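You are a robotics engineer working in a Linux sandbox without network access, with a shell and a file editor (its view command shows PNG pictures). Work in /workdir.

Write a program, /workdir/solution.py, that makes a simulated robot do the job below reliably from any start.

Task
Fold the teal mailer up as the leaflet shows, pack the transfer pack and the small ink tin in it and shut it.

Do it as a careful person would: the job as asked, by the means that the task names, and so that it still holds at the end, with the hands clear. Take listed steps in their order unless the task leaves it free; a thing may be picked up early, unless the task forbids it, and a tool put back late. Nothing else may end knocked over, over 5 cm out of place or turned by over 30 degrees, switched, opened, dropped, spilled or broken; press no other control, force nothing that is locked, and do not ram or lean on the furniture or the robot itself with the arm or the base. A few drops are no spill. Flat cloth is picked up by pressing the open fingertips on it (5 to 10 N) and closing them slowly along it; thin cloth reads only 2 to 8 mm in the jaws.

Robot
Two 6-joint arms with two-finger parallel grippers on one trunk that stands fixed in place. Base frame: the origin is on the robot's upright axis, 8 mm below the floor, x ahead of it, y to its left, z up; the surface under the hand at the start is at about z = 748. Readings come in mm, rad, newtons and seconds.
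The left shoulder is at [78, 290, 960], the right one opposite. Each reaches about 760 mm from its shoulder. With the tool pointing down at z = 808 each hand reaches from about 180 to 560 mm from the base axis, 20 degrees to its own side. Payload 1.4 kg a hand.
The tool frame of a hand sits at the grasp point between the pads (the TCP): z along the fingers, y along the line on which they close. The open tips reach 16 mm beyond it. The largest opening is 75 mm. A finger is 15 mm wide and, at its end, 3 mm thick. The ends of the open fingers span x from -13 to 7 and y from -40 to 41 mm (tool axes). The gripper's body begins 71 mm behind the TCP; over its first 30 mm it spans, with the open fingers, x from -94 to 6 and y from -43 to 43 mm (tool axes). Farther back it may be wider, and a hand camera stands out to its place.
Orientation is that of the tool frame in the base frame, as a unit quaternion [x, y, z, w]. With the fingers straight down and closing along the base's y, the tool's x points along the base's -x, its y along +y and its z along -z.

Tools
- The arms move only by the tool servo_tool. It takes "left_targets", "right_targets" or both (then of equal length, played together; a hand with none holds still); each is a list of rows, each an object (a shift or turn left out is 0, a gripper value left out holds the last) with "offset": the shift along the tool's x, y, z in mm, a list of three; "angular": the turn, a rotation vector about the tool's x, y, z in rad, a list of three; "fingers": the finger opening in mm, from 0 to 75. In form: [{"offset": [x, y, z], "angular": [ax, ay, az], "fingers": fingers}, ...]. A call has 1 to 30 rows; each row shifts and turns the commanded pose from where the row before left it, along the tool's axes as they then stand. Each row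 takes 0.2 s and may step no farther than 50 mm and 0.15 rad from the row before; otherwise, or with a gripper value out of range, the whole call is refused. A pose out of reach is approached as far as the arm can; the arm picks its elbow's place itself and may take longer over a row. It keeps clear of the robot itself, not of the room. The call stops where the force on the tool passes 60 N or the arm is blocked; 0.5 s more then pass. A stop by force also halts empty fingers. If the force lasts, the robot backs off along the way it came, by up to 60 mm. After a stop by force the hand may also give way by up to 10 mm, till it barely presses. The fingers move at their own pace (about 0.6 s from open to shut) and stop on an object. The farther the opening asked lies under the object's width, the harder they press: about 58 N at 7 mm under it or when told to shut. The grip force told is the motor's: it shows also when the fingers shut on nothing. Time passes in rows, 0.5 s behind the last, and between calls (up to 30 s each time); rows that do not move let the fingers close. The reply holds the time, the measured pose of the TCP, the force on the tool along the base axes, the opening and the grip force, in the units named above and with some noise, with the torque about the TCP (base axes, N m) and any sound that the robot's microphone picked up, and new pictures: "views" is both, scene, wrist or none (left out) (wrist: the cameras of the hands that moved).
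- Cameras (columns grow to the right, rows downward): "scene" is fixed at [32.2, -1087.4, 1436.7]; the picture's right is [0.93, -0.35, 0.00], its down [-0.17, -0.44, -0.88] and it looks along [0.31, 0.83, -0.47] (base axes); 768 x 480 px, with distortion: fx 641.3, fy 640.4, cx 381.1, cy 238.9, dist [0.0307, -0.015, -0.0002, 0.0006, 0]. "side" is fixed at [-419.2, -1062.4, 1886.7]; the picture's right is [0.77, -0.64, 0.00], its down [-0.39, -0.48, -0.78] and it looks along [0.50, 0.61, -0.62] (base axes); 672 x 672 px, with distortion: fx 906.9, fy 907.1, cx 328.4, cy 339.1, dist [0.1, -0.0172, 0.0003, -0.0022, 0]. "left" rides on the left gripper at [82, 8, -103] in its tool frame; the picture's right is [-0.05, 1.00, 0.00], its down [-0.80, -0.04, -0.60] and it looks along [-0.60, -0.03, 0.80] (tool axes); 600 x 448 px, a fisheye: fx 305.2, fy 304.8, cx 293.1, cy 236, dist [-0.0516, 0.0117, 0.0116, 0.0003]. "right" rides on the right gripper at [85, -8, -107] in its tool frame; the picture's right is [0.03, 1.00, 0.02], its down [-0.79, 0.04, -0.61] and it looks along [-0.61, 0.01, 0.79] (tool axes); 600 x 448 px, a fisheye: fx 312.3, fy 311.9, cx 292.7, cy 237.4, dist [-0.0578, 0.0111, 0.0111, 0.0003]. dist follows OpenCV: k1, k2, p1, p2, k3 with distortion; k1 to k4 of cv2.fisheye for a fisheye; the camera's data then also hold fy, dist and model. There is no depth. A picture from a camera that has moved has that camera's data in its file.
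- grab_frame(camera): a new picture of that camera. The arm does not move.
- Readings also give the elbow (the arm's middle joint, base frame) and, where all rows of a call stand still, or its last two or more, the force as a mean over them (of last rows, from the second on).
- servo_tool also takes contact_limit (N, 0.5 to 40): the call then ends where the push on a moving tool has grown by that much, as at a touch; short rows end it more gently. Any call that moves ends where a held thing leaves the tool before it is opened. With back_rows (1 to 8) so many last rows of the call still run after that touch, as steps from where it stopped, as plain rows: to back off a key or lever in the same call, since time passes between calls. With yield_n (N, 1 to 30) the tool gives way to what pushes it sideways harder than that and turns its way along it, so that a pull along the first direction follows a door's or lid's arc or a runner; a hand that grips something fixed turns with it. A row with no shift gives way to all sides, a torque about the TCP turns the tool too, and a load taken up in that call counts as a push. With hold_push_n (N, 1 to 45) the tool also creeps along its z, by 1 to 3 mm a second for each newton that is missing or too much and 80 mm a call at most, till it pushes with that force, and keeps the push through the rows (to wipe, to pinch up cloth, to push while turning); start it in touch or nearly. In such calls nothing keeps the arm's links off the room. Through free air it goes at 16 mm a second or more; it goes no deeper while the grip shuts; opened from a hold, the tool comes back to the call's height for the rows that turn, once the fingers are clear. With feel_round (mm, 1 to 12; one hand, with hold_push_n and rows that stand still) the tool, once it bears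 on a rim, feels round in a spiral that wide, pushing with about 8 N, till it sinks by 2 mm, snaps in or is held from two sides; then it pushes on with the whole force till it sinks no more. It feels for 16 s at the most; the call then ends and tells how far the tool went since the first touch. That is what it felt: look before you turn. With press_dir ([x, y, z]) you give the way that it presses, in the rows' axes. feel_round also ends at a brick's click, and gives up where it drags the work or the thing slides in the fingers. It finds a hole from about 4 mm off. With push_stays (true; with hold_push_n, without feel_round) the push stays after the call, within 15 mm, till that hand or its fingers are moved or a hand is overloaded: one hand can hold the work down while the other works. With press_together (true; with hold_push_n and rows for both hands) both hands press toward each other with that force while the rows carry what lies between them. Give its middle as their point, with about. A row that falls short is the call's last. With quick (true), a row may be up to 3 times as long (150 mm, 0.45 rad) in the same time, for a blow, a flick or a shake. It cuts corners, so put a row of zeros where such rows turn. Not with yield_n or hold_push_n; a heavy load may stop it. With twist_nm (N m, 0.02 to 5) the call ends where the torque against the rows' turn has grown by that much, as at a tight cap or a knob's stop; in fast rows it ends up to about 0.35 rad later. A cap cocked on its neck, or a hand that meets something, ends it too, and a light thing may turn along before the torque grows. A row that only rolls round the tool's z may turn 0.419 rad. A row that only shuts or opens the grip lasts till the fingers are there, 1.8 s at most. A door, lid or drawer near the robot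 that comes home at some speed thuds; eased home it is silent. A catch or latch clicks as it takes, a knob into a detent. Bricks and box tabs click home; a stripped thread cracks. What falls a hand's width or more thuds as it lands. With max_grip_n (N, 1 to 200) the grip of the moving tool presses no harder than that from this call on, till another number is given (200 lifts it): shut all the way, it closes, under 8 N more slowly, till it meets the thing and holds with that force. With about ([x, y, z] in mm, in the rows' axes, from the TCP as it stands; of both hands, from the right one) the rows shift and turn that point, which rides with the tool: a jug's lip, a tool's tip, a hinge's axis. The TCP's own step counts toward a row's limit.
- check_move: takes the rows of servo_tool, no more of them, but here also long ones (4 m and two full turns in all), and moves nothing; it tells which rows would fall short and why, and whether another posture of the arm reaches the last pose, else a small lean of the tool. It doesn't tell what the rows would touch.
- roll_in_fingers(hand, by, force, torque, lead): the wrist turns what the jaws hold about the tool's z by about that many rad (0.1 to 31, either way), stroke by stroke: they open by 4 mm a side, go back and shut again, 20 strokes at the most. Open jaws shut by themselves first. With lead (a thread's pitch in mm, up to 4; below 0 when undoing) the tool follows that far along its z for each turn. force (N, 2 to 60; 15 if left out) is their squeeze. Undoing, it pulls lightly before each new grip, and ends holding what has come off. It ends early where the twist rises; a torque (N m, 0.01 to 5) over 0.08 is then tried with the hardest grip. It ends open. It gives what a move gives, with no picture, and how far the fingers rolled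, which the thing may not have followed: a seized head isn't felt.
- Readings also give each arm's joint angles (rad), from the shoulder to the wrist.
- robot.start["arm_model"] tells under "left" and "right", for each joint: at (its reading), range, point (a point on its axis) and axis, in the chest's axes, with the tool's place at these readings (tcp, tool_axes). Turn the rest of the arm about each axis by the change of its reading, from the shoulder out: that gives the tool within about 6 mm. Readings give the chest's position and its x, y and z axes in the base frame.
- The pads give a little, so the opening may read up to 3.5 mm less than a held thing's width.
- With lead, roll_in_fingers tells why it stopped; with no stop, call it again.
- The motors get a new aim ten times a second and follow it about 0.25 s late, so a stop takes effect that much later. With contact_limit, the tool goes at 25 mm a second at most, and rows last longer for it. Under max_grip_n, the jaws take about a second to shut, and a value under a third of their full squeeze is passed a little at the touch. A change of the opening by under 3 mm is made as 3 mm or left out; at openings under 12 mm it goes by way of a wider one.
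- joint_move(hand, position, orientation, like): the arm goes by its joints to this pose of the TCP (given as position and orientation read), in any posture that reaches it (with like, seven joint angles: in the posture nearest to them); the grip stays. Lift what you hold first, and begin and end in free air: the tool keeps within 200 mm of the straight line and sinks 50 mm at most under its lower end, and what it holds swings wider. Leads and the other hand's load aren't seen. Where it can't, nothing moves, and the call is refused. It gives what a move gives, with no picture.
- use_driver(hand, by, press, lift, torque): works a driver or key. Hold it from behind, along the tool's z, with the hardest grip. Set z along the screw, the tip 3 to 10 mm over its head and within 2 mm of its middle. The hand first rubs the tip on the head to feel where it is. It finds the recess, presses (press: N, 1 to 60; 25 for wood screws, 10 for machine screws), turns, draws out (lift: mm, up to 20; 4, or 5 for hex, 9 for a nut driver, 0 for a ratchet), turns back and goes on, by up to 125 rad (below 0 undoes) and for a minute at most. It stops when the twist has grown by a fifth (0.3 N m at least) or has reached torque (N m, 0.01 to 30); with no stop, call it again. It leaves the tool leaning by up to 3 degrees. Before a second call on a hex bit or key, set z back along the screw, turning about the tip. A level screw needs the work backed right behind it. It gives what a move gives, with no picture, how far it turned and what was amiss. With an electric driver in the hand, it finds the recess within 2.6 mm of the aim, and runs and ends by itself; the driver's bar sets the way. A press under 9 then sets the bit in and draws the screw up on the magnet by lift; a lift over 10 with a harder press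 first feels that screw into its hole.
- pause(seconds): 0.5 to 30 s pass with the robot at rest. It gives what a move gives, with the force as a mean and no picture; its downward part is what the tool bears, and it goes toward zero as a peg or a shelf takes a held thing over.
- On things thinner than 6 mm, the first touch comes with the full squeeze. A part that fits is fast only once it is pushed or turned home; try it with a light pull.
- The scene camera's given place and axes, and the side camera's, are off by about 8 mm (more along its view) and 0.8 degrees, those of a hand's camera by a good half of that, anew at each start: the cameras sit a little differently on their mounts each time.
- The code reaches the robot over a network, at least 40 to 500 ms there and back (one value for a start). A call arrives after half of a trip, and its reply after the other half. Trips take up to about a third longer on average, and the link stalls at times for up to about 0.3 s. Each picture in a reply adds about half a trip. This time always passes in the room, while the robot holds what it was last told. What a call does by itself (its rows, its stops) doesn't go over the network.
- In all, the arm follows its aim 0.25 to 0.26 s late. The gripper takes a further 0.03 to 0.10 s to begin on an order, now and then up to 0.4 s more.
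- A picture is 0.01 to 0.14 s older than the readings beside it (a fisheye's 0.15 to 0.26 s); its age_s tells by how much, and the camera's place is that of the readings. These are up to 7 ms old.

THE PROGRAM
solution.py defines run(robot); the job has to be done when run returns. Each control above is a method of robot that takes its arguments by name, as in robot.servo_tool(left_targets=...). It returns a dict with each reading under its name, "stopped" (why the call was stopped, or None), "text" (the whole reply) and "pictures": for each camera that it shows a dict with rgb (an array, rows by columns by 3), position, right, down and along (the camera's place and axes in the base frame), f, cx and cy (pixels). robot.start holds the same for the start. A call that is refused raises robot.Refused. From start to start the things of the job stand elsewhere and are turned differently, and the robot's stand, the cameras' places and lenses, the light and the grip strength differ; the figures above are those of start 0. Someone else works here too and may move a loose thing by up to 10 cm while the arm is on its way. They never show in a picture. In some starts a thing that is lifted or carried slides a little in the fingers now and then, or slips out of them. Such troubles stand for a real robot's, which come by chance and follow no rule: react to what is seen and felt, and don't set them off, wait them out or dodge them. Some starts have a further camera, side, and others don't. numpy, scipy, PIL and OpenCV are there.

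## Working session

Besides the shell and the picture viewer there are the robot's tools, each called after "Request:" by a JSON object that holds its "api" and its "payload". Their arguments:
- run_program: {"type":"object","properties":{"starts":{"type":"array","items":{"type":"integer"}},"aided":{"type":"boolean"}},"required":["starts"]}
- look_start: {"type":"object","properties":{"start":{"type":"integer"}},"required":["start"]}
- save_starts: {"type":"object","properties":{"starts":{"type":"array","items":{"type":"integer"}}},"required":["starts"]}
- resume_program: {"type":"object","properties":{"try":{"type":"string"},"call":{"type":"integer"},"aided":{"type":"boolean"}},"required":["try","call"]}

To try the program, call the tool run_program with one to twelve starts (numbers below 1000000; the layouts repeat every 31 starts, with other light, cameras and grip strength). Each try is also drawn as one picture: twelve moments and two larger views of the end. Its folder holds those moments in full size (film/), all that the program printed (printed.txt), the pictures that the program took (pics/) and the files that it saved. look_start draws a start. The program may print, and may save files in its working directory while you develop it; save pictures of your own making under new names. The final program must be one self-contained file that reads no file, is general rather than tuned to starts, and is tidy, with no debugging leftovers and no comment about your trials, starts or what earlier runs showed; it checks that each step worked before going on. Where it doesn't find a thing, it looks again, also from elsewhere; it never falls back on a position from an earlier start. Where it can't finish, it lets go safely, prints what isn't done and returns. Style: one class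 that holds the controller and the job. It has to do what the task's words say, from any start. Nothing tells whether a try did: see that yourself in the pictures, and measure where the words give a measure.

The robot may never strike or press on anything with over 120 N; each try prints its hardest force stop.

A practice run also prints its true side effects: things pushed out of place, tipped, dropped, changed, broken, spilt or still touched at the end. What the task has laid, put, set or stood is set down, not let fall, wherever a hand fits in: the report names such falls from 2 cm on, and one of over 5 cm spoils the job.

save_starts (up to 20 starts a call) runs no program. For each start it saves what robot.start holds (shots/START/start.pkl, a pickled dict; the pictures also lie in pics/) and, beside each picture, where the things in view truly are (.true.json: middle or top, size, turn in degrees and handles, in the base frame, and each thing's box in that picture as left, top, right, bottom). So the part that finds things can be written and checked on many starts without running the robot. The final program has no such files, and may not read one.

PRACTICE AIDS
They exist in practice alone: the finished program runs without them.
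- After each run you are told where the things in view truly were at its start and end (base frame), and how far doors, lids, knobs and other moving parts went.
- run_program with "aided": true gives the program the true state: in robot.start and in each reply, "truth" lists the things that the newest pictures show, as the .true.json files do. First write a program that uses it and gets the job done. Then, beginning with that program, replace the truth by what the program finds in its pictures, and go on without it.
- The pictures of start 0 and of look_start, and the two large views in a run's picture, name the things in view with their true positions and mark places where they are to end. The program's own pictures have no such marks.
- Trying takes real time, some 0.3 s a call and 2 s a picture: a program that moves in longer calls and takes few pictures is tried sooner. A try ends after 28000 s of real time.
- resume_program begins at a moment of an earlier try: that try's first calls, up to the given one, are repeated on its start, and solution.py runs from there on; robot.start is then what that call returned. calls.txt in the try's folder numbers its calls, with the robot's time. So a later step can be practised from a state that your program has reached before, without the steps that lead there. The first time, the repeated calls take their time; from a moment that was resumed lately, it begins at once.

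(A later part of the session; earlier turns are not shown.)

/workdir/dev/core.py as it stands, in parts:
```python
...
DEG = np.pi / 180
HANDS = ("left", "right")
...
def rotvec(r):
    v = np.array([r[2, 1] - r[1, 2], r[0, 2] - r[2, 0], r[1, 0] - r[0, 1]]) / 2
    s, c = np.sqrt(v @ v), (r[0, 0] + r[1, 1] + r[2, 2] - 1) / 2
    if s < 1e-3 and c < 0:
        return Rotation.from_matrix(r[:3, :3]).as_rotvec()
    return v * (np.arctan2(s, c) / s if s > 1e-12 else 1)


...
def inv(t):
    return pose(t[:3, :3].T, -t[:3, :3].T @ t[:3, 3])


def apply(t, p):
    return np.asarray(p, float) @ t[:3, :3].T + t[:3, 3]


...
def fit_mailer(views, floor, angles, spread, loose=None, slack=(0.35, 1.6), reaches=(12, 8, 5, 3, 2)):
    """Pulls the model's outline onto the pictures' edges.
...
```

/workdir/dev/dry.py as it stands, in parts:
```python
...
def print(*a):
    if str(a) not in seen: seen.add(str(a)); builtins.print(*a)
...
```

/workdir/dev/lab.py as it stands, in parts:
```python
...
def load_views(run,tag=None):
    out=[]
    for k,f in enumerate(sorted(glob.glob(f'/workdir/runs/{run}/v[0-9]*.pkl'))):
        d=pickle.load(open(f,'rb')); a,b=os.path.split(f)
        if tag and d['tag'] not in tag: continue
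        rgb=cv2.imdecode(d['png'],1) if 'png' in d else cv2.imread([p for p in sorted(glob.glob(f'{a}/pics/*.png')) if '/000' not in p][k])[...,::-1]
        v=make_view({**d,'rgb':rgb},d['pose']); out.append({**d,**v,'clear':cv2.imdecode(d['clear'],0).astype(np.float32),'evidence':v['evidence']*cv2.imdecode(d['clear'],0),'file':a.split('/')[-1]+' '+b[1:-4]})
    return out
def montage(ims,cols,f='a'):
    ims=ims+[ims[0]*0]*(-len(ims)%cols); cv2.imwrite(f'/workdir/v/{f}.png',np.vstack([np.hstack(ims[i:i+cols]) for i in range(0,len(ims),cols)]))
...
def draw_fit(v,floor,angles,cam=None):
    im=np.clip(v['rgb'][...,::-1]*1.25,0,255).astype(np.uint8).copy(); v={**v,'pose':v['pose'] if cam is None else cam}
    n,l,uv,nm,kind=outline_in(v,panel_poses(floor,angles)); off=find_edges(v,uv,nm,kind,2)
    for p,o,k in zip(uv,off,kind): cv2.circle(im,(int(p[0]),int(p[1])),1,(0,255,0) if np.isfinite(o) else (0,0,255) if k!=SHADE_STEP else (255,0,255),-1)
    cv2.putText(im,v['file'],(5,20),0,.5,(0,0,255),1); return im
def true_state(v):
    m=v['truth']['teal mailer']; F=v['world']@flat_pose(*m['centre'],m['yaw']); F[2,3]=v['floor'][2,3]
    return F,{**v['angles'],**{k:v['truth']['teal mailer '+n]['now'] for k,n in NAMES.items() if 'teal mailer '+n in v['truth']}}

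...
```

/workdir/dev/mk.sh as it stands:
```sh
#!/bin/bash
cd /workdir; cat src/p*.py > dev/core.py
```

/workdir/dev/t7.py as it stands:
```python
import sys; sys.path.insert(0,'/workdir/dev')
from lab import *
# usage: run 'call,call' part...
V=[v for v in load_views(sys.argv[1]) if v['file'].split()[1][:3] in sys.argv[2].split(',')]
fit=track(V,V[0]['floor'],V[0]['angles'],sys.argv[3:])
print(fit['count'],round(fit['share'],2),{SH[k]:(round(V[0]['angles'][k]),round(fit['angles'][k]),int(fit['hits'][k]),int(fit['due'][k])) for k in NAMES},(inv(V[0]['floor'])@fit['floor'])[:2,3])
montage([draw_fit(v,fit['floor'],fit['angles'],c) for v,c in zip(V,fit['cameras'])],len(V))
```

```bash
cd /workdir && cat > dev/t8.py <<'E'
import sys; sys.path.insert(0,'/workdir/dev')
from lab import *
out={h:[] for h in HANDS}
for v in load_views(sys.argv[1]):
    if v['world'] is None: continue
    F,A=true_state(v)
    fit=fit_mailer([v],F,A,(1e-3,)*4,slack=(2,8),reaches=(16,12,8,5,3,2,2))
    d=inv(F)@fit['cameras'][0]@inv(v['pose'])@F; tip=apply(inv(F),v['tip'][:3,3])
    out[v['hand']].append(f"{v['file'].split()[1][:3]} {fit['share']:.2f} cam{((inv(F)@fit['cameras'][0])[:3,3]-(inv(F)@v['pose'])[:3,3]).round().astype(int)} floor{d[:3,3].round().astype(int)} r{rotvec(d)/DEG}")
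for h in HANDS: print(h,*out[h][::int(sys.argv[2])],sep='\n')
E
python3 dev/t8.py 075_start8 3; python3 dev/t7.py 075_start8 293,294
```

```text
left
102 0.99 cam[ 3 -1  2] floor[1 0 1] r[0.2 0.4 0. ]
155 0.86 cam[ 1  2 -1] floor[2 1 0] r[ 0.1 -0.2 -0.3]
207 0.99 cam[ 2  2 -2] floor[ 2  1 -2] r[ 0.1 -0.  -0.1]
235 0.97 cam[-1  4 -1] floor[ 0  3 -1] r[-0.1 -0.2 -0.2]
271 0.95 cam[-1  6 -1] floor[0 3 0] r[-0.4 -0.2 -0.2]
362 0.18 cam[ 4 -7  3] floor[3 4 4] r[-1.2 -0.4  2.7]
right
119 0.88 cam[0 0 0] floor[0 2 0] r[ 0.1  0.  -0.4]
146 0.78 cam[ 1  2 -1] floor[1 2 0] r[ 0.   0.1 -0.2]
171 0.80 cam[-1  0 -1] floor[-2  1  0] r[ 0.1  0.2 -0.2]
208 0.97 cam[0 4 0] floor[ 0  3 -1] r[-0.3  0.  -0.1]
236 0.93 cam[-4  2  2] floor[-1  1  0] r[-0.6 -0.4 -0.6]
272 0.98 cam[-1  5  1] floor[-1  2  0] r[-0.8  0.2 -0.2]
311 0.90 cam[-1 19  1] floor[-1  3 -5] r[-3.4  0.   0. ]
348 0.04 cam[-4 -3  5] floor[-13   0   9] r[1.3 1.  2.2]
368 0.09 cam[ 6 -3 -5] floor[-12 -16  -4] r[-2.1  2.9  0.5]
449 0.93 {'B': (0, 0, 8, 8), 'F': (79, 81, 0, 0), 'lid': (0, 0, 2, 2), 'tuck': (0, 0, 0, 0), 'Lbe': (94, 95, 43, 45), 'Lfe': (88, 86, 31, 42), 'Lo': (0, 0, 26, 26), 'Lt': (0, 0, 0, 0), 'Li': (0, 0, 55, 55), 'Lw': (96, 96, 16, 16), 'Rbe': (90, 93, 46, 48), 'Rfe': (85, 84, 32, 48), 'Ro': (0, 0, 49, 49), 'Rt': (0, 0, 0, 0), 'Ri': (0, 0, 56, 59), 'Rw': (96, 96, 13, 13)} [-0.6 -0.8]
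```

View /workdir/v/a.png

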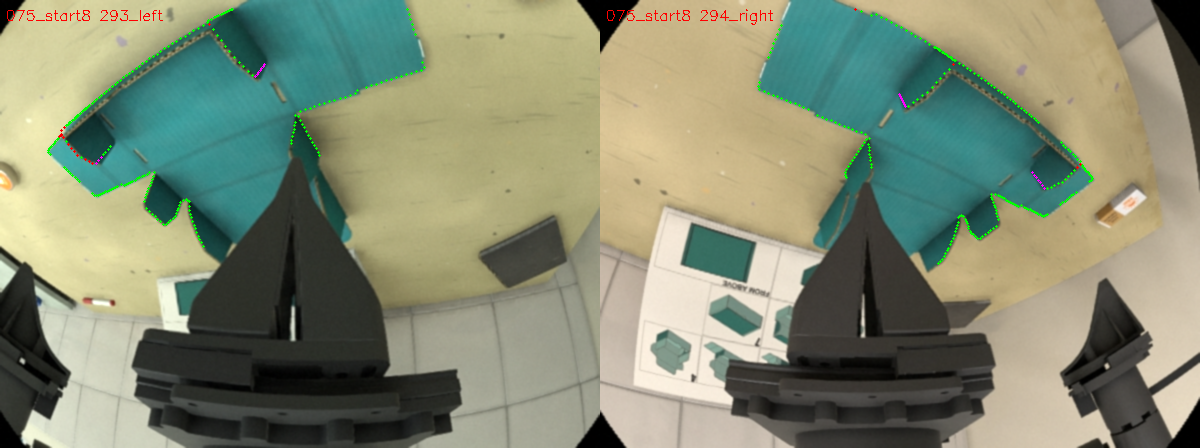

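```bash
cd /workdir && cat > /tmp/a.py <<'E'
import sys; sys.path.insert(0,'/workdir/dev')
from lab import *
V=load_views('075_start8'); ims=[]
for v in V:
    c=v['file'].split()[1][:3]
    if c in('293','294','311','324','336'):
        F,A=true_state(v); print(c,v['truth']['teal mailer']['tilt'],v['truth']['teal mailer']['centre'],v['truth']['teal mailer front wall']['now'],v['truth']['teal mailer right outer wall']['now'])
        fit=fit_mailer([v],F,A,(3,3,1e-3,1),reaches=(8,5,3,2,2))
        im=draw_fit(v,fit['floor'],A,fit['cameras'][0])
        if c=='293': ims.append(cv2.resize(im[0:224,20:320],None,fx=2,fy=2,interpolation=cv2.INTER_CUBIC))
        elif c!='294': ims.append(im)
montage(ims,2)
E
python3 /tmp/a.py
```

```text
293 0 [397.0, 0.0, 740.0] 86.4 0.0
294 0 [397.0, 0.0, 740.0] 86.4 0.0
311 4 [395.0, 1.0, 745.0] 86.6 0.0
324 3 [396.0, 1.0, 744.0] 86.8 0.0
336 1 [398.0, 0.0, 742.0] 87.4 0.0
```

View /workdir/v/a.png

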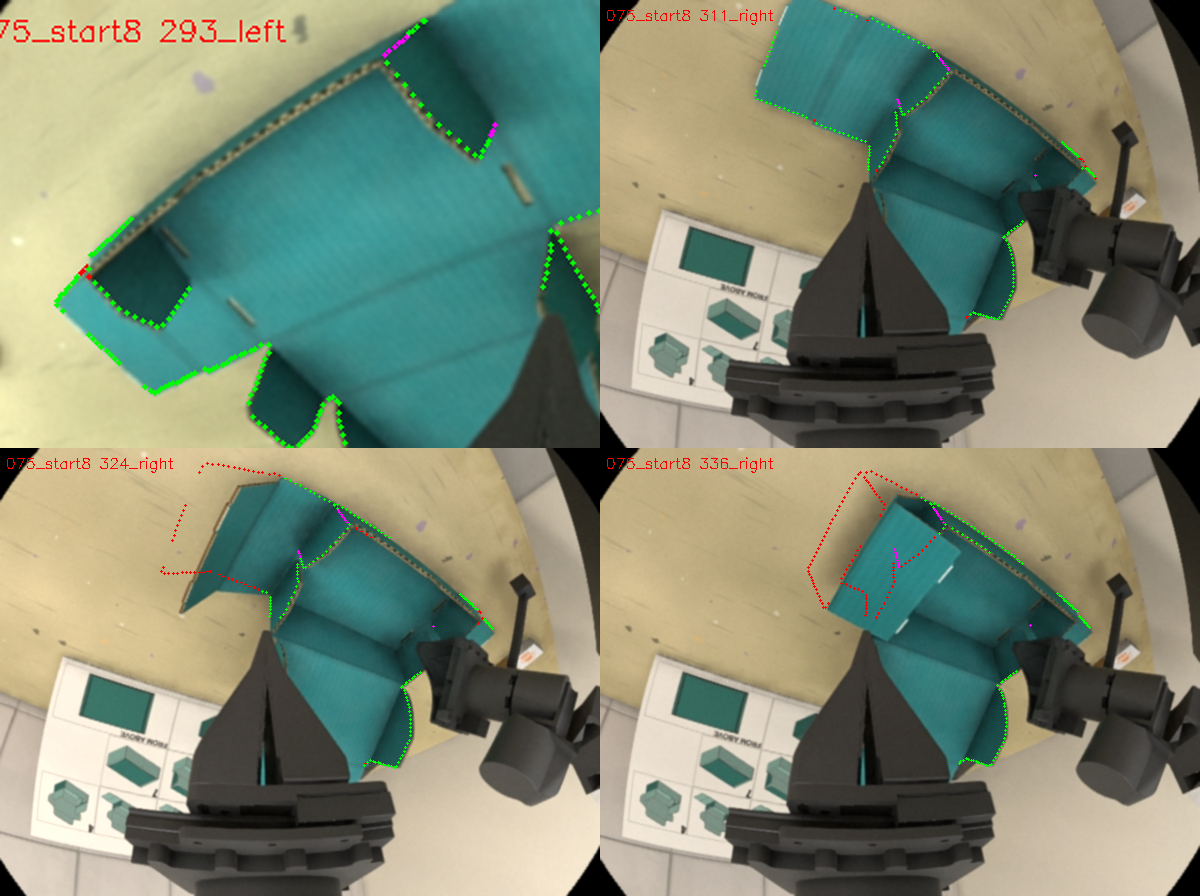

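```bash
cd /workdir && wc -l src/*.py && cat src/p1_geometry.py src/p22_strokes.py
```

```text
  261 src/p1_geometry.py
  299 src/p20_vision.py
   92 src/p21_tracking.py
   51 src/p22_strokes.py
  205 src/p3_motion.py
  138 src/p4_seeing.py
  178 src/p5_placing.py
  335 src/p6_folding.py
  129 src/p7_job.py
 1688 total
"""Folds the teal mailer up, packs the transfer pack and the ink tin, and shuts it.

Lengths are in mm, forces in N. The mailer's frame has its origin in the middle
of the floor panel: x along the width, y toward the lid, z up.
"""
import re
from collections import namedtuple
from contextlib import suppress

import cv2
import numpy as np
from scipy.optimize import least_squares
from scipy.spatial.transform import Rotation

DEG = np.pi / 180
HANDS = ("left", "right")
UP = np.array([0.0, 0.0, 1.0])


# ------------------------------------------------------------------ poses

def rot(v):
    """Rotation matrix of a rotation vector."""
    v = np.asarray(v, float)
    a = np.sqrt(v @ v)
    if a < 1e-12:
        return np.eye(3)
    x, y, z = v / a
    k = np.array([[0, -z, y], [z, 0, -x], [-y, x, 0]])
    return np.eye(3) + np.sin(a) * k + (1 - np.cos(a)) * k @ k


def rotvec(r):
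    v = np.array([r[2, 1] - r[1, 2], r[0, 2] - r[2, 0], r[1, 0] - r[0, 1]]) / 2
    s, c = np.sqrt(v @ v), (r[0, 0] + r[1, 1] + r[2, 2] - 1) / 2
    if s < 1e-3 and c < 0:
        return Rotation.from_matrix(r[:3, :3]).as_rotvec()
    return v * (np.arctan2(s, c) / s if s > 1e-12 else 1)


def pose(r=None, p=(0, 0, 0)):
    t = np.eye(4)
    if r is not None:
        t[:3, :3] = r
    t[:3, 3] = p
    return t


def shift(x=0, y=0, z=0):
    return pose(None, (x, y, z))


def twist(x):
    return pose(rot(x[:3]), x[3:6])


def flat_pose(x, y, z, yaw):
    return pose(rot([0, 0, yaw * DEG]), (x, y, z))


def yaw_of(t):
    return np.arctan2(t[1, 0], t[0, 0]) / DEG


def inv(t):
    return pose(t[:3, :3].T, -t[:3, :3].T @ t[:3, 3])


def apply(t, p):
    return np.asarray(p, float) @ t[:3, :3].T + t[:3, 3]


def unit(v):
    v = np.asarray(v, float)
    return v / np.maximum(np.linalg.norm(v, axis=-1, keepdims=True), 1e-12)


def wrap(degrees):
    return (degrees + 180) % 360 - 180


def heading(degrees):
    return np.array([np.cos(degrees * DEG), np.sin(degrees * DEG), 0.0])


def apart(a, b):
    """How far two places of the mailer differ, at about its side walls."""
    return np.linalg.norm((a - b)[:2, 3]) + 100 * DEG * abs(wrap(yaw_of(a) - yaw_of(b)))


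def blend(a, b, s):
    turn = rot(s * rotvec(a[:3, :3].T @ b[:3, :3]))
    return pose(a[:3, :3] @ turn, a[:3, 3] + s * (b[:3, 3] - a[:3, 3]))


def aim(camera_side, lean=0, lean_to=0):
    """Tool axes: fingers down, the camera toward one heading, the wrist leant toward another."""
    x = heading(camera_side)
    return rot(lean * DEG * heading(lean_to + 90)) @ np.array([x, np.cross(-UP, x), -UP]).T


# ------------------------------------------------------------------ the arms

JOINTS = [0, 1, 3, 4, 5, 6]
TIP = shift(z=16)                                   # from the TCP to the fingers' ends
STIFFNESS = np.array([80, 80, 80, 17, 17, 14]) * 1e3  # N mm per rad
FRICTION_LAG = np.array([0.003, 0.012, 0.006, 0.004, 0.006, 0.006])
RANGE_MARGIN = np.c_[[0.04, 0.04, 0.5, 0.04, 0.04, 0.04], [-0.04] * 6]    # the elbow is never quite stretched
LINK_MASS = np.array([1.4, 1.0, 0.47, 0.4, 0.6])
# An arm's errors: joint offsets (6), sag per N m (4), its mount (6), its camera's mount (6).
ERROR_MEAN = np.r_[np.zeros(6), np.array([0.08, 0.1, 0.65, 0.8]) * DEG, np.zeros(12)]
ERROR_SPREAD = np.r_[[2 * DEG] * 6, np.array([0.07, 0.1, 0.2, 0.4]) * DEG,
                     np.array([0.4, 0.5, 0.01]) * DEG, [10.0, 8.0, 6.0], [0.3 * DEG] * 3, [2.5, 2.5, 5.0]]


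def arm_chain(start, hand):
    m, chest = start["arm_model"][hand], np.array(start["chest position"])
    u, _, vt = np.linalg.svd(np.array(m["tool_axes"]).T)
    return {"at": np.array(m["at"])[JOINTS], "range": np.array(m["range"])[JOINTS] + RANGE_MARGIN,
            "point": np.array(m["point"])[JOINTS] + chest, "axis": unit(np.array(m["axis"])[JOINTS]),
            "tip": pose(u @ vt, np.array(m["tcp"]) + chest) @ TIP}


def forward(chain, q):
    """Pose of the fingertips, with a point on and the direction of each joint's axis."""
    r, p, points, axes = np.eye(3), np.zeros(3), [], []
    for axis, point, angle in zip(chain["axis"], chain["point"], q - chain["at"]):
        points.append(r @ point + p)
        axes.append(r @ axis)
        turn = rot(axis * angle)
        p, r = p + r @ (point - turn @ point), r @ turn
    return pose(r, p) @ chain["tip"], np.array(points), np.array(axes)


def inverse(chain, goal, q, steps=25):
    """Joint angles near q for a fingertip pose, and by how much they miss it."""
    q = np.array(q, float)
    for _ in range(steps):
        t, points, axes = forward(chain, q)
        e = np.r_[goal[:3, 3] - t[:3, 3], 200 * rotvec(goal[:3, :3] @ t[:3, :3].T)]
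        if e @ e < 2e-3:
            break
        j = np.r_[np.cross(axes, t[:3, 3] - points).T, 200 * axes.T]
        d = np.linalg.solve(j.T @ j + 10 * np.eye(6), j.T @ e)
        q = np.clip(q + d * min(1, 0.5 / max(np.abs(d).max(), 1e-9)), *chain["range"].T)
    return q, np.sqrt(e @ e)


def joint_error(chain, errors, q):
    """How far the links stand from the motors' readings: offsets, and sag under their weight."""
    t, p, a = forward(chain, q)
    centres = np.array([(p[1] + p[2]) / 2, (p[2] + p[3]) / 2, (p[3] + p[4]) / 2, p[5], apply(t, [-44, 0, -116])])
    torque = [9.81e-3 * (LINK_MASS[j - 1:] @ (centres[j - 1:] - p[j])) @ [a[j][1], -a[j][0], 0] for j in range(1, 5)]
    return errors[:6] + np.r_[0, errors[6:10] * torque, 0]


def true_tip(chain, errors, q):
    return twist(errors[10:16]) @ forward(chain, q + joint_error(chain, errors, q))[0]


def finger_hull(side, opening):
    """Corners of one finger in the fingertips' frame."""
    corners = [(7, 0, 0), (-7, 0, 0), (7, 4, 0), (-7, 4, 0), (10, 0, -82), (-60, 0, -82), (-50, 0, -58),
               (10, 22, -62), (10, 22, -82), (-60, 22, -82)]
    return np.array([(x, side * (y + opening / 2), z) for x, y, z in corners], float)


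def arm_balls(chain, q):
    """Balls (x, y, z, radius) that cover an arm from the elbow to the root of the fingers."""
    t, p, a = forward(chain, q)
    body = [(x, y, -96, 24) for x in (-10, -44, -78) for y in (-28, 28)]
    body += [(-44, 0, -130, 33), (-44, 0, -165, 33), (-44, 0, -195, 35), (15, 0, -130, 12), (50, 0, -130, 12)]
    body = np.array(body + [(93, 0, -130, 24)], float)
    links = [(*(p[3] + s * (p[2] - p[3])), 40) for s in np.linspace(0, 1, 7)] + [(*p[4], 42)]
    return np.r_[links, np.c_[apply(t, body[:, :3]), body[:, 3]]]


# ------------------------------------------------------------------ the mailer

HALF_CARD = 1.5
WALL = 63.0


def die_line():
    """The blank's panels: name -> (parent, point on the crease, crease direction, outline)."""
    def both(half):
        return half + [(-x, y) for x, y in half[::-1]]

    panels = {
        "floor": (None, (0, 61.4), (-1, 0), both([(103.2, -61.4), (103.2, 61.4)])),
        "front": ("floor", (0, -61.4), (-1, 0), both([(99.8, -124.4), (99.8, -61.4)])),
        "back": ("floor", (0, 61.4), (1, 0), both([(99.8, 61.4), (99.8, 124.5)])),
        "lid": ("back", (0, 124.5), (1, 0), both([(92, 124.5), (92, 244.2)])),
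        "tuck": ("lid", (0, 244.2), (1, 0), both([(88.5, 244.2), (88.5, 284), (84, 296), (72, 301)])),
    }
    ear = [(99.8, 64.5), (153, 64.5), (157, 68), (157, 106.5), (131, 120), (99.8, 122.5)]
    beside = {
        "outer": ("floor", 103.2, [(103.2, -61.4), (166.2, -61.4), (166.2, 61.4), (103.2, 61.4)]),
        "top": ("outer", 166.2, [(166.2, -58), (172.9, -58), (172.9, 58), (166.2, 58)]),
        "inner": ("top", 172.9, [(172.9, -58), (234, -55), (234, 55), (172.9, 58)]),
        "front ear": ("front", 99.8, [(x, -y) for x, y in ear[::-1]]),
        "back ear": ("back", 99.8, ear),
        "wing": ("lid", 92, [(92, 128), (105, 132), (118, 141.5), (132, 157), (146.5, 178), (146.5, 220), (92, 238)]),
    }
    for side, s in (("left", -1), ("right", 1)):
        for name, (parent, crease, outline) in beside.items():
            parent = f"{side} {parent}" if parent in beside else parent
            panels[f"{side} {name}"] = (parent, (s * crease, 0), (0, -s), [(s * x, y) for x, y in outline[::s]])
    return {name: (parent, np.array([*point, 0.0]), np.array([*axis, 0.0]), np.array(outline, float))
            for name, (parent, point, axis, outline) in panels.items()}


PANELS = die_line()
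FLAT = dict.fromkeys(PANELS, 0.0)


def panel_poses(floor, angles):
    """For each panel, the pose that takes it from the flat blank to where it stands. The floor can tip backward."""
    poses = {}
    for name, (parent, point, axis, _) in PANELS.items():
        r = rot(axis * angles[name] * DEG)
        poses[name] = poses.get(parent, floor) @ pose(r, point - r @ point)
    return poses


def placed(panel, point, angles):
    """Where a point of the flat blank gets to, in the mailer's frame, with some creases bent."""
    return apply(panel_poses(np.eye(4), {**FLAT, **angles})[panel], point)


def edge_samples(step=5.0):
    """Points along all panels' edges, in the flat blank: panel number, point, outward direction."""
    rows = []
    for k, (_, _, _, outline) in enumerate(PANELS.values()):
        for a, b in zip(outline, np.roll(outline, -1, 0)):
            length, t = np.linalg.norm(b - a), unit(b - a)
            if length > 10:
                rows += [(k, *(a + t * s), 0, t[1], -t[0], 0) for s in np.linspace(3, length - 3, int(length / step))]
    rows = np.array(rows)
    notch = (np.abs(rows[:, 1]) < 13) & (rows[:, 2] < -120)
    tab = (np.abs(rows[:, 1]) > 233) & (np.abs(np.abs(rows[:, 2]) - 31.5) < 12)
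    rows = rows[~notch & ~tab]
    return rows[:, 0].astype(int), rows[:, 1:4], rows[:, 4:7]


EDGE_PANEL, EDGE_POINT, EDGE_OUT = edge_samples()


def card_depth(poses, eye, points):
    """Where the rays from the eye through the points first meet card, as a share of the way."""
    depth = np.full(len(points), np.inf)
    for name, t in poses.items():
        outline = PANELS[name][3]
        o, d = apply(inv(t), eye), (points - eye) @ t[:3, :3]
        s = (np.sign(o[2]) * HALF_CARD - o[2]) / np.where(np.abs(d[:, 2]) < 1e-6, 1e-6, d[:, 2])
        hit = o[:2] + s[:, None] * d[:, :2]
        along = np.roll(outline, -1, 0) - outline
        out = np.c_[along[:, 1], -along[:, 0]]
        inside = (hit @ out.T <= (outline * out).sum(1)).all(1) & (s > 0)
        depth = np.where(inside, np.minimum(depth, s), depth)
    return depth


# ------------------------------------------------------------------ sliding the flat blank

MIDDLE = shift(y=55)                                  # of the smallest circle round the blank
RIM = EDGE_POINT[np.linalg.norm(EDGE_POINT - MIDDLE[:3, 3], axis=1) > 190][::4]
# The blank's inside corners: where a fingertip sits, the heading of the way out, the spread of pushes that it takes.
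NOOKS = np.array([(s * x, y, 0, 90 - s * (90 - out), spread) for s in (1, -1)
                  for x, y, out, spread in ((114, 128, 20, 53), (163, 67, 45, 33), (163, -67, -45, 33), (95, 244, 36, 24))]
                 + [(0, -118, 0, -90, 40)])
FACING = np.array([[(a - b)[:3] @ heading(a[3]) > np.linalg.norm((a - b)[:3]) * np.cos(a[4] * DEG) for b in NOOKS] for a in NOOKS])
CAGES = np.argwhere(FACING & FACING.T)                # two fingertips in such a pair of nooks carry the blank along


def plan_strokes(floor, target, shoulders, ground, room):
    """Strokes that slide the blank to a place, or as near as can be: for each, the hands' nooks and the places on its way."""
    def carried(points, states):
        turn = np.exp(1j * DEG * states[..., 2:])
        xy = states[..., :1] + 1j * states[..., 1:2] + turn * ((points - MIDDLE[:3, 3]) @ (1, 1j, 0))
        return np.stack([xy.real, xy.imag], -1)

    start = np.r_[(floor @ MIDDLE)[:2, 3], yaw_of(target) + wrap(yaw_of(floor) - yaw_of(target))]
    goal = np.r_[(target @ MIDDLE)[:2, 3], yaw_of(target)]
    least = min(8, *(look_up(room, apply(place, RIM)).min() - 4 for place in (floor, target)))
    beam = best = [(np.inf, start, 0, [])]
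    for _ in range(5):
        options = []
        for _, state, effort, strokes in beam:
            ends = [np.r_[state[:2] + share * (goal - state)[:2] + (aside, 0), state[2] + turn * np.clip((goal - state)[2], -66, 66)]
                    for share in (0, 0.5, 1) for aside in (-70, -35, 0, 35) for turn in np.linspace(0, 1, 6)]
            ways = np.linspace(state, ends, 7, axis=1)
            tips = carried(NOOKS[:, :3], ways)
            margin = (tips[:, :, CAGES[:, 0], 1] - tips[:, :, CAGES[:, 1], 1]).min(1) - 90
            margin = np.where((NOOKS[CAGES, 0] == 0).any(1), np.minimum(margin, 2), margin)    # the shallow notch comes last
            for shoulder, nooks in zip(shoulders, CAGES.T):
                reach = np.linalg.norm(tips - shoulder[:2], axis=3)
                farthest = np.where(np.gradient(reach, axis=1) > 1, 485, 580)    # a leaning fingertip jams when pushed outward
                spare = np.min([farthest - reach, reach - 185, tips[..., 0] - 195, look_up(ground, tips) - 22, look_up(room, tips) - 45], 0)
                margin = np.minimum(margin, spare.min(1)[:, nooks])
            fits = (look_up(room, carried(RIM, ways)).min((1, 2)) > least) & (look_up(ground, ways).min(1) > 50)
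            for way, spare in zip(ways[fits], margin[fits]):
                if spare.max() > 0:
                    left, more = np.linalg.norm((way[-1] - goal) * (1, 1, 4)), effort + 0.2 * max(0, 30 - spare.max())
                    options.append((left, way[-1], more, strokes + [(CAGES[spare.argmax()], way)]))
        options = {tuple(o[1] // (15, 15, 4)): o for o in sorted(options, key=lambda o: -o[0] - o[2])}
        beam = sorted(options.values(), key=lambda o: o[0] + o[2])[:25]
        if beam and beam[0][0] < best[0][0] - 8:
            best = beam
        if best[0][0] < 8:
            break
    return [(NOOKS[cage], [flat_pose(x, y, floor[2, 3], yaw) @ inv(MIDDLE) for x, y, yaw in way]) for cage, way in best[0][3]]
```

```bash
cd /workdir && cat src/p3_motion.py src/p4_seeing.py
```

```text
# ------------------------------------------------------------------ the job

Stance = namedtuple("Stance", "pose opening push")    # the fingertips' pose, the gap between them, their force
SIDE = {"left": -1, "right": 1}
OTHER = {"left": "right", "right": "left"}
MOST_STRAIN = 0.155                                   # rad that a joint's aim may lie beyond its place
TABLE_Z, TABLE_Z_SPREAD = 742.0, 8.0
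WORK_X = 390.0                                        # how far ahead of the robot the mailer is handiest
THING_GRIP = 14.0
UPRIGHT = 73.0                                        # degrees from which a flap or wall counts as standing
TRIES = 5
LOOKOUTS = ((45, 0), (5, 0), (-45, 0), (20, -85), (58, 0), (-10, 85), (-70, 0))    # turn, roll
FRONT = flat_pose(0, 0, 0, -90)                       # the base frame, turned like the mailer at work


def pushing(stance, factor):
    return stance._replace(push=factor * stance.push)


def raised(stance, height):
    return Stance(shift(z=height) @ stance.pose, stance.opening, np.zeros(3))


def drawn_back(stance, by):
    return Stance(stance.pose @ shift(z=-by), stance.opening, np.zeros(3))


def moved(stance, by):
    return stance._replace(pose=shift(*by) @ stance.pose)


def unpack(hand, stance):
    """A stance as numbers to go straight between: place, lean, the camera's heading, opening, push."""
    across = np.cross(-UP, stance.pose[:3, 2])
    lean = unit(across) * np.arctan2(np.linalg.norm(across), -stance.pose[2, 2])
    home = -140 * SIDE[hand]
    side = home + wrap(yaw_of(rot(-lean) @ stance.pose[:3, :3]) - home)
    return np.r_[stance.pose[:3, 3], lean, side, stance.opening, stance.push]


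class MailerJob:
    """Drives both arms and does the job. A step that goes wrong raises RuntimeError."""

    def __init__(self, robot):
        self.robot = robot
        self.reply = robot.start
        self.chain = {hand: arm_chain(robot.start, hand) for hand in HANDS}
        self.errors = {hand: ERROR_MEAN.copy() for hand in HANDS}
        self.mount = {hand: inv(self.read_pose(hand)) @ camera_pose(robot.start["pictures"][hand]) for hand in HANDS}
        self.droop = {hand: np.zeros(6) for hand in HANDS}
        self.command, self.aimed, self.lag, self.goal = {}, {}, {}, {}
        for hand in HANDS:
            self.take_over(hand)
        self.failures = (RuntimeError, robot.Refused)
        self.views, self.sightings, self.placements, self.things = [], [], [], {}
        self.floor = self.target = self.ground = self.room = None
        self.angles, self.clicks, self.done = dict(FLAT), 0, set()

    # ---------------------------------------------------------- moving

    def read_pose(self, hand):
        turn = Rotation.from_quat(self.reply[f"{hand}_orientation"]).as_matrix()
        return pose(turn, self.reply[f"{hand}_position"]) @ TIP

    def joints(self, hand):
        free = {**self.chain[hand], "range": self.chain[hand]["range"] + (-1, 1)}
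        return inverse(free, self.read_pose(hand), np.array(self.reply[f"{hand}_joint angles"])[JOINTS])[0]

    def tip(self, hand):
        return true_tip(self.chain[hand], self.errors[hand], self.joints(hand))

    def width(self, hand):
        return self.reply[f"{hand}_gripper_width"]

    def take_over(self, hand):
        """Goes on from where the arm has got to."""
        self.command[hand], self.aimed[hand], self.lag[hand] = self.read_pose(hand), self.joints(hand), np.zeros(6)
        self.goal[hand] = Stance(self.tip(hand), self.width(hand), np.zeros(3))

    def stance(self, hand, point, tool, opening=0, finger=0, push=(0, 0, 0), frame=None):
        """A stance given for the right hand in the mailer's frame; the left hand gets its mirror image.

        With finger (1 or -1, along the tool's y) the point is that finger's tip, else the middle.
        """
        mirror = (self.floor if frame is None else frame) @ np.diag([SIDE[hand], 1, 1, 1])
        local = pose(tool, point) @ shift(y=-finger * opening / 2)
        return Stance(mirror @ local @ np.diag([1, SIDE[hand], 1, 1]), opening, mirror[:3, :3] @ push)

    def solve(self, hand, target, q):
        """The motor angles near q that truly put the fingertips at a pose, and by how much they miss it."""
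        chain, errors = self.chain[hand], self.errors[hand]
        error = joint_error(chain, errors, q)
        links, miss = inverse({**chain, "range": chain["range"] + error[:, None]}, inv(twist(errors[10:16])) @ target, q + error)
        return links - joint_error(chain, errors, links - joint_error(chain, errors, links)), miss

    def homeward(self, hand, point):
        """The heading from a point to a hand's shoulder, and how far that is."""
        x, y, _ = self.chain[hand]["point"][0] - point
        return np.arctan2(y, x) / DEG, np.hypot(x, y)

    def easy_posture(self, hand, stance):
        """Joint angles well within their ranges, with the arm turned toward a stance."""
        chain, home = self.chain[hand], self.homeward(hand, stance.pose[:3, 3])[0]
        easy = pose(aim(home, 15, home), chain["point"][0] * (1, 1, 0) - 380 * heading(home) + 880 * UP)
        return inverse(chain, easy, chain["at"], 60)[0]

    def plan(self, hand, stances, slack):
        """The servo rows for a run of stances, allowing for the joints' friction and softness."""
        chain, q, lag, command = self.chain[hand], self.aimed[hand], self.lag[hand], self.command[hand]
        (_, opening, push), rows = self.goal[hand], []
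        for stance, following in zip(stances, stances[1:] + stances[-1:]):
            before, (q, miss) = q, self.solve(hand, stance.pose, q)
            if miss > slack:
                raise RuntimeError(f"the {hand} hand can't reach {stance.pose[:3, 3].round()}")
            tip, points, axes = forward(chain, q)
            give = np.cross(axes, tip[:3, 3] - points) / STIFFNESS[:, None]
            lag = np.clip(lag + 2 * (q - before) + 0.5 * give @ (stance.push - push), -FRICTION_LAG, FRICTION_LAG)
            strain = give @ stance.push
            strain *= MOST_STRAIN / max(np.abs(strain).max(), MOST_STRAIN)
            step = TIP @ inv(command) @ forward(chain, q + lag + strain + self.droop[hand])[0] @ inv(TIP)
            step = blend(np.eye(4), step, 1 / max(1, np.linalg.norm(step[:3, 3]) / 49, np.linalg.norm(rotvec(step)) / 0.148))
            command, push = command @ inv(TIP) @ step @ TIP, stance.push
            rows.append({"offset": step[:3, 3].tolist(), "angular": rotvec(step).tolist()})
            change = abs(stance.opening - opening)
            if change >= 4 or (change > 0.5 and following.opening == stance.opening):
                opening = rows[-1]["fingers"] = float(np.clip(stance.opening, 0, 75))
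        return rows, (q, lag, command, stances[-1])

    def move(self, paths, step=35, sliding=3, slack=5, **options):
        """Takes one or both hands through their stances, together and on straight lines.

        sliding: how often to go on when the robot stops because card has slid between the fingers;
        slack: by how much the arm may fall short of a pose.
        """
        dense = {hand: [self.goal[hand]] for hand in paths}
        for k in range(max(map(len, paths.values()))):
            legs = {hand: (dense[hand][-1], path[min(k, len(path) - 1)]) for hand, path in paths.items()}
            ends = {hand: [unpack(hand, stance) for stance in leg] for hand, leg in legs.items()}
            count = 1 + int(max(max(np.linalg.norm(d[:3]) / step, (np.linalg.norm(d[3:6]) + abs(d[6]) * DEG) / 0.125,
                                    abs(d[7]) / min(step, 20), np.linalg.norm(d[8:]) / 3)
                                for d in (b - a for a, b in ends.values())))
            for hand, (a, b) in ends.items():
                dense[hand] += [Stance(pose(rot(x[3:6]) @ aim(x[6]), x[:3]), x[7], x[8:])
                                for x in np.linspace(a, b, count + 1)[1:-1]] + [legs[hand][1]]
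        plans = {hand: self.plan(hand, stances[1:], slack) for hand, stances in dense.items()}
        for hand, (rows, state) in plans.items():
            self.aimed[hand], self.lag[hand], self.command[hand], self.goal[hand] = state
        for k in range(0, len(rows), 30):
            targets = {f"{hand}_targets": plan[0][k:k + 30] for hand, plan in plans.items()}
            self.reply = self.robot.servo_tool(**targets, **options)
            self.clicks += str(self.reply.get("heard")).count("click")
            trouble = self.reply["stopped"] or [f"{key}: {why}" for key, why in self.reply.items() if "out of reach" in key]
            if trouble:
                rest = {hand: [self.goal[hand]] for hand in HANDS}
                for hand in HANDS if self.reply["stopped"] else paths:
                    self.take_over(hand)
                slid = re.search(r"row (\d+).*left the tool", str(trouble))
                if not (slid and sliding):
                    raise RuntimeError(f"a move was cut short ({trouble})")
                rest.update({hand: stances[k + int(slid[1]):] for hand, stances in dense.items()})
                return self.move(rest, step, sliding - 1, slack)

    def go(self, hand, *stances, **options):
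        self.move({hand: stances}, **options)

    def jump(self, hand, stance):
        """Goes to a stance in free air by the joints, which also makes the commanded pose known exactly."""
        q = self.solve(hand, stance.pose, self.easy_posture(hand, stance))[0]
        command = forward(self.chain[hand], q)[0]
        self.reply = self.robot.joint_move(hand=hand, position=(command @ inv(TIP))[:3, 3].tolist(),
                                           orientation=Rotation.from_matrix(command[:3, :3]).as_quat().tolist())
        self.aimed[hand], self.lag[hand], self.command[hand] = q, np.zeros(6), command
        self.goal[hand] = stance._replace(opening=self.goal[hand].opening)

    def lookout(self, hand, turn=25, roll=0):
        """High over the table, by so many degrees toward the other hand, looking away from the shoulder or aside."""
        point = np.array([300, 60, 1000]) + 260 * heading(90 + turn)
        return self.stance(hand, point, aim(turn + roll - 90, 12, turn - 90), frame=FRONT)

    def travel(self, hand, stance):
        """Goes to a stance in free air by a way that stays high till the hand is nearly over it."""
        home, reach = self.homeward(hand, stance.pose[:3, 3])
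        over = max(0, reach - 440) * heading(home) + np.clip((self.goal[hand].pose - stance.pose)[2, 3], 0, 120) * UP
        self.go(hand, *[moved(stance, over)][:int(over[2] > 20)], stance, step=36, slack=120)

    def park(self, hand):
        self.go(hand, self.lookout(hand, 0), slack=80)

    def release(self):
        """Eases off, lets go, and lifts both hands clear of everything, from wherever they have got to."""
        for hand in HANDS:
            self.take_over(hand)
        for hand in sorted(HANDS, key=lambda h: -self.goal[h].pose[2, 3]):
            opened = self.goal[hand]._replace(opening=min(75, self.width(hand) + 14))
            back = drawn_back(opened, 45)
            with suppress(*self.failures):
                self.move({hand: [opened, opened, back, raised(back, max(0, 990 - back.pose[2, 3]))]}, 25, slack=200, max_grip_n=200)
            with suppress(*self.failures):
                self.jump(hand, self.lookout(hand, 10))

    def recover(self, trouble):
        print(f"Trying again: {trouble}.")
        self.release()

    # ---------------------------------------------------------- seeing

    def camera(self, hand, q, errors):
        return true_tip(self.chain[hand], errors, q) @ self.mount[hand] @ twist(errors[16:])

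    def view(self, name):
        """A new picture of a resting hand's camera, with the arms masked out. In free air, the arm's droop is learnt too."""
        picture = self.robot.grab_frame(camera=name)["pictures"][name]
        if not self.goal[name].push.any():
            self.droop[name] += 0.2 * np.clip(self.aimed[name] - self.joints(name), -0.015, 0.015)
        hulls, balls = [], []
        for hand in HANDS:
            q, errors = self.joints(hand), self.errors[hand]
            hulls += [apply(self.tip(hand), finger_hull(side, self.width(hand))) for side in (-1, 1)]
            arm = arm_balls(self.chain[hand], q + joint_error(self.chain[hand], errors, q))
            arm[:, :3] = apply(twist(errors[10:16]), arm[:, :3])
            balls += list(arm[:-3] if hand == name else arm)
        view = make_view(picture, self.camera(name, self.joints(name), self.errors[name]), hulls, balls)
        return {**view, "hand": name, "joints": self.joints(name)}

    def settle(self):
        self.reply = self.robot.pause(seconds=0.5)

    def sight(self, hand, anew=False):
        """Measures a hand's camera against the flat blank, and learns the arm's errors from it."""
        view = self.view(hand)
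        self.views.append(view)
        known = sum(s[0] == hand for s in self.sightings)
        seen = sight_blank(view, self.floor, known < 4 or anew) if known else None
        if seen is None:
            guess, score = search_blank(view, self.floor[2, 3] if self.placements else TABLE_Z)
            seen = sight_blank(view, guess, True) if score > 0.35 else None
        if seen is None:
            return False
        found = view["pose"] @ inv(seen[0])
        if not self.placements or anew or (known and apart(found, self.floor) > (12 if known >= 4 else 40)):
            self.placements.append([*found[:2, 3], yaw_of(found)])
        self.sightings.append((hand, len(self.placements) - 1, self.joints(hand), *seen))
        self.adjust()
        return True

    def adjust(self):
        """Fits both arms' errors, the table's height and the blank's places to all sightings."""
        count = len(self.placements)
        mean = np.r_[ERROR_MEAN, ERROR_MEAN, TABLE_Z, np.ravel(self.placements)]
        spread = np.r_[ERROR_SPREAD, ERROR_SPREAD, TABLE_Z_SPREAD, [300, 300, 90] * count]
        x = np.r_[self.errors["left"], self.errors["right"], mean[44:]]

        def miss(own, hand, q, camera, weight):
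            e = inv(flat_pose(own[23], own[24], own[22], own[25]) @ camera) @ self.camera(hand, q, own[:22])
            return weight @ np.r_[rotvec(e), e[:3, 3]]

        for _ in range(2):
            r, j = np.zeros((len(self.sightings), 6)), np.zeros((len(self.sightings), 6, len(x)))
            for n, (hand, place, *seen) in enumerate(self.sightings):
                own = np.r_[22 * HANDS.index(hand) + np.arange(22), 44, 45 + 3 * place + np.arange(3)]
                r[n] = miss(x[own], hand, *seen)
                j[n][:, own] = np.array([miss(x[own] + d, hand, *seen) - r[n] for d in np.diag(spread[own] * 1e-4)]).T / 1e-4
            trust = np.ones(len(r))
            for _ in range(4):
                information = np.einsum("n,nia,nib->ab", trust, j, j) + np.eye(len(x))
                step = -np.linalg.solve(information, np.einsum("n,nia,ni->a", trust, j, r) + (x - mean) / spread)
                trust = 1 / (1 + ((r + j @ step) ** 2).sum(1) / 30)
            x = x + step * spread
        self.errors = {"left": x[:22], "right": x[22:44]}
        for hand in HANDS:
            self.goal[hand] = self.goal[hand]._replace(pose=true_tip(self.chain[hand], self.errors[hand], self.aimed[hand]))
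        self.placements = x[45:].reshape(-1, 3).tolist()
        self.floor = flat_pose(x[-3], x[-2], x[44], x[-1])

    def look_out(self, turn, roll=0):
        self.move({hand: [self.lookout(hand, turn, roll)] for hand in HANDS})
        self.settle()

    def survey(self):
        """Looks over the table: finds the blank, the pack and the tin, the table's edge and what else stands there."""
        for hand in HANDS:
            self.jump(hand, self.lookout(hand, 45))
        for count, lookout in enumerate(LOOKOUTS):
            if count < 4 or min(sum(s[0] == hand for s in self.sightings) for hand in HANDS) < 2:
                self.look_out(*lookout)
                for hand in HANDS:
                    self.sight(hand)
        if not self.sightings:
            raise RuntimeError("the flat mailer wasn't found")
        views = [{**view, "pose": self.camera(view["hand"], view["joints"], self.errors[view["hand"]])} for view in self.views]
        self.spot(views)
        self.ground, self.room = chart_table(views, self.floor, self.things.values())
        self.target = self.work_place()

    def find_blank(self):
        """Measures the blank again after it may have moved."""
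        for turn in (40, 10, 58):
            self.look_out(turn)
            first = self.sight("left", True)
            if self.sight("right", not first) or first:
                return self.spot(self.views[-2:])
        raise RuntimeError("the flat mailer was lost from sight")

    def search(self, name):
        for lookout in LOOKOUTS:
            self.look_out(*lookout)
            self.spot([self.view(hand) for hand in HANDS])
            if name in self.things:
                return
        raise RuntimeError(f"the {name} wasn't found")

    def overview(self, hand):
        return self.stance(hand, (150, -20, 175), aim(-65, 12, -60))

    def look(self, *hands, at=()):
        """Measures the mailer from above with one hand's camera, or with both after letting go of it."""
        if not hands:
            self.let_go()
        self.move({hand: [self.overview(hand)] for hand in hands or HANDS}, 45, slack=60)
        self.measure(hands or HANDS, at)

    def measure(self, hands, parts):
        """Finds the mailer's place and folds from where the hands are, searching for the named parts."""
        self.settle()
        self.views = [self.view(hand) for hand in hands]
        fit = track(self.views, self.floor, self.angles, parts)
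        if fit["share"] < 0.6 or fit["count"] < 30:
            raise RuntimeError("the mailer isn't where it was")
        self.floor, self.angles = fit["floor"], fit["angles"]

    def calibrate(self):
        """Shows each hand's camera the flat blank from postures like those of the work."""
        postures = [((150, -40, 120), (-90, 40, 0)), ((130, 90, 140), (-70, 55, -30)), ((70, 40, 200), (-60, 30, -70)),
                    ((60, 20, 150), (-10, 45, -90)), ((70, -10, 110), (25, 10, -60)), ((40, 0, 130), (-10, 25, 0)),
                    ((-10, -40, 130), (-130, 20, 0)), ((80, -70, 110), (-90, 0, 0))]
        for hand in HANDS:
            self.park(OTHER[hand])
            for point, tool in postures:
                self.go(hand, self.stance(hand, point, aim(*tool)), slack=40)
                self.settle()
                self.sight(hand)
```

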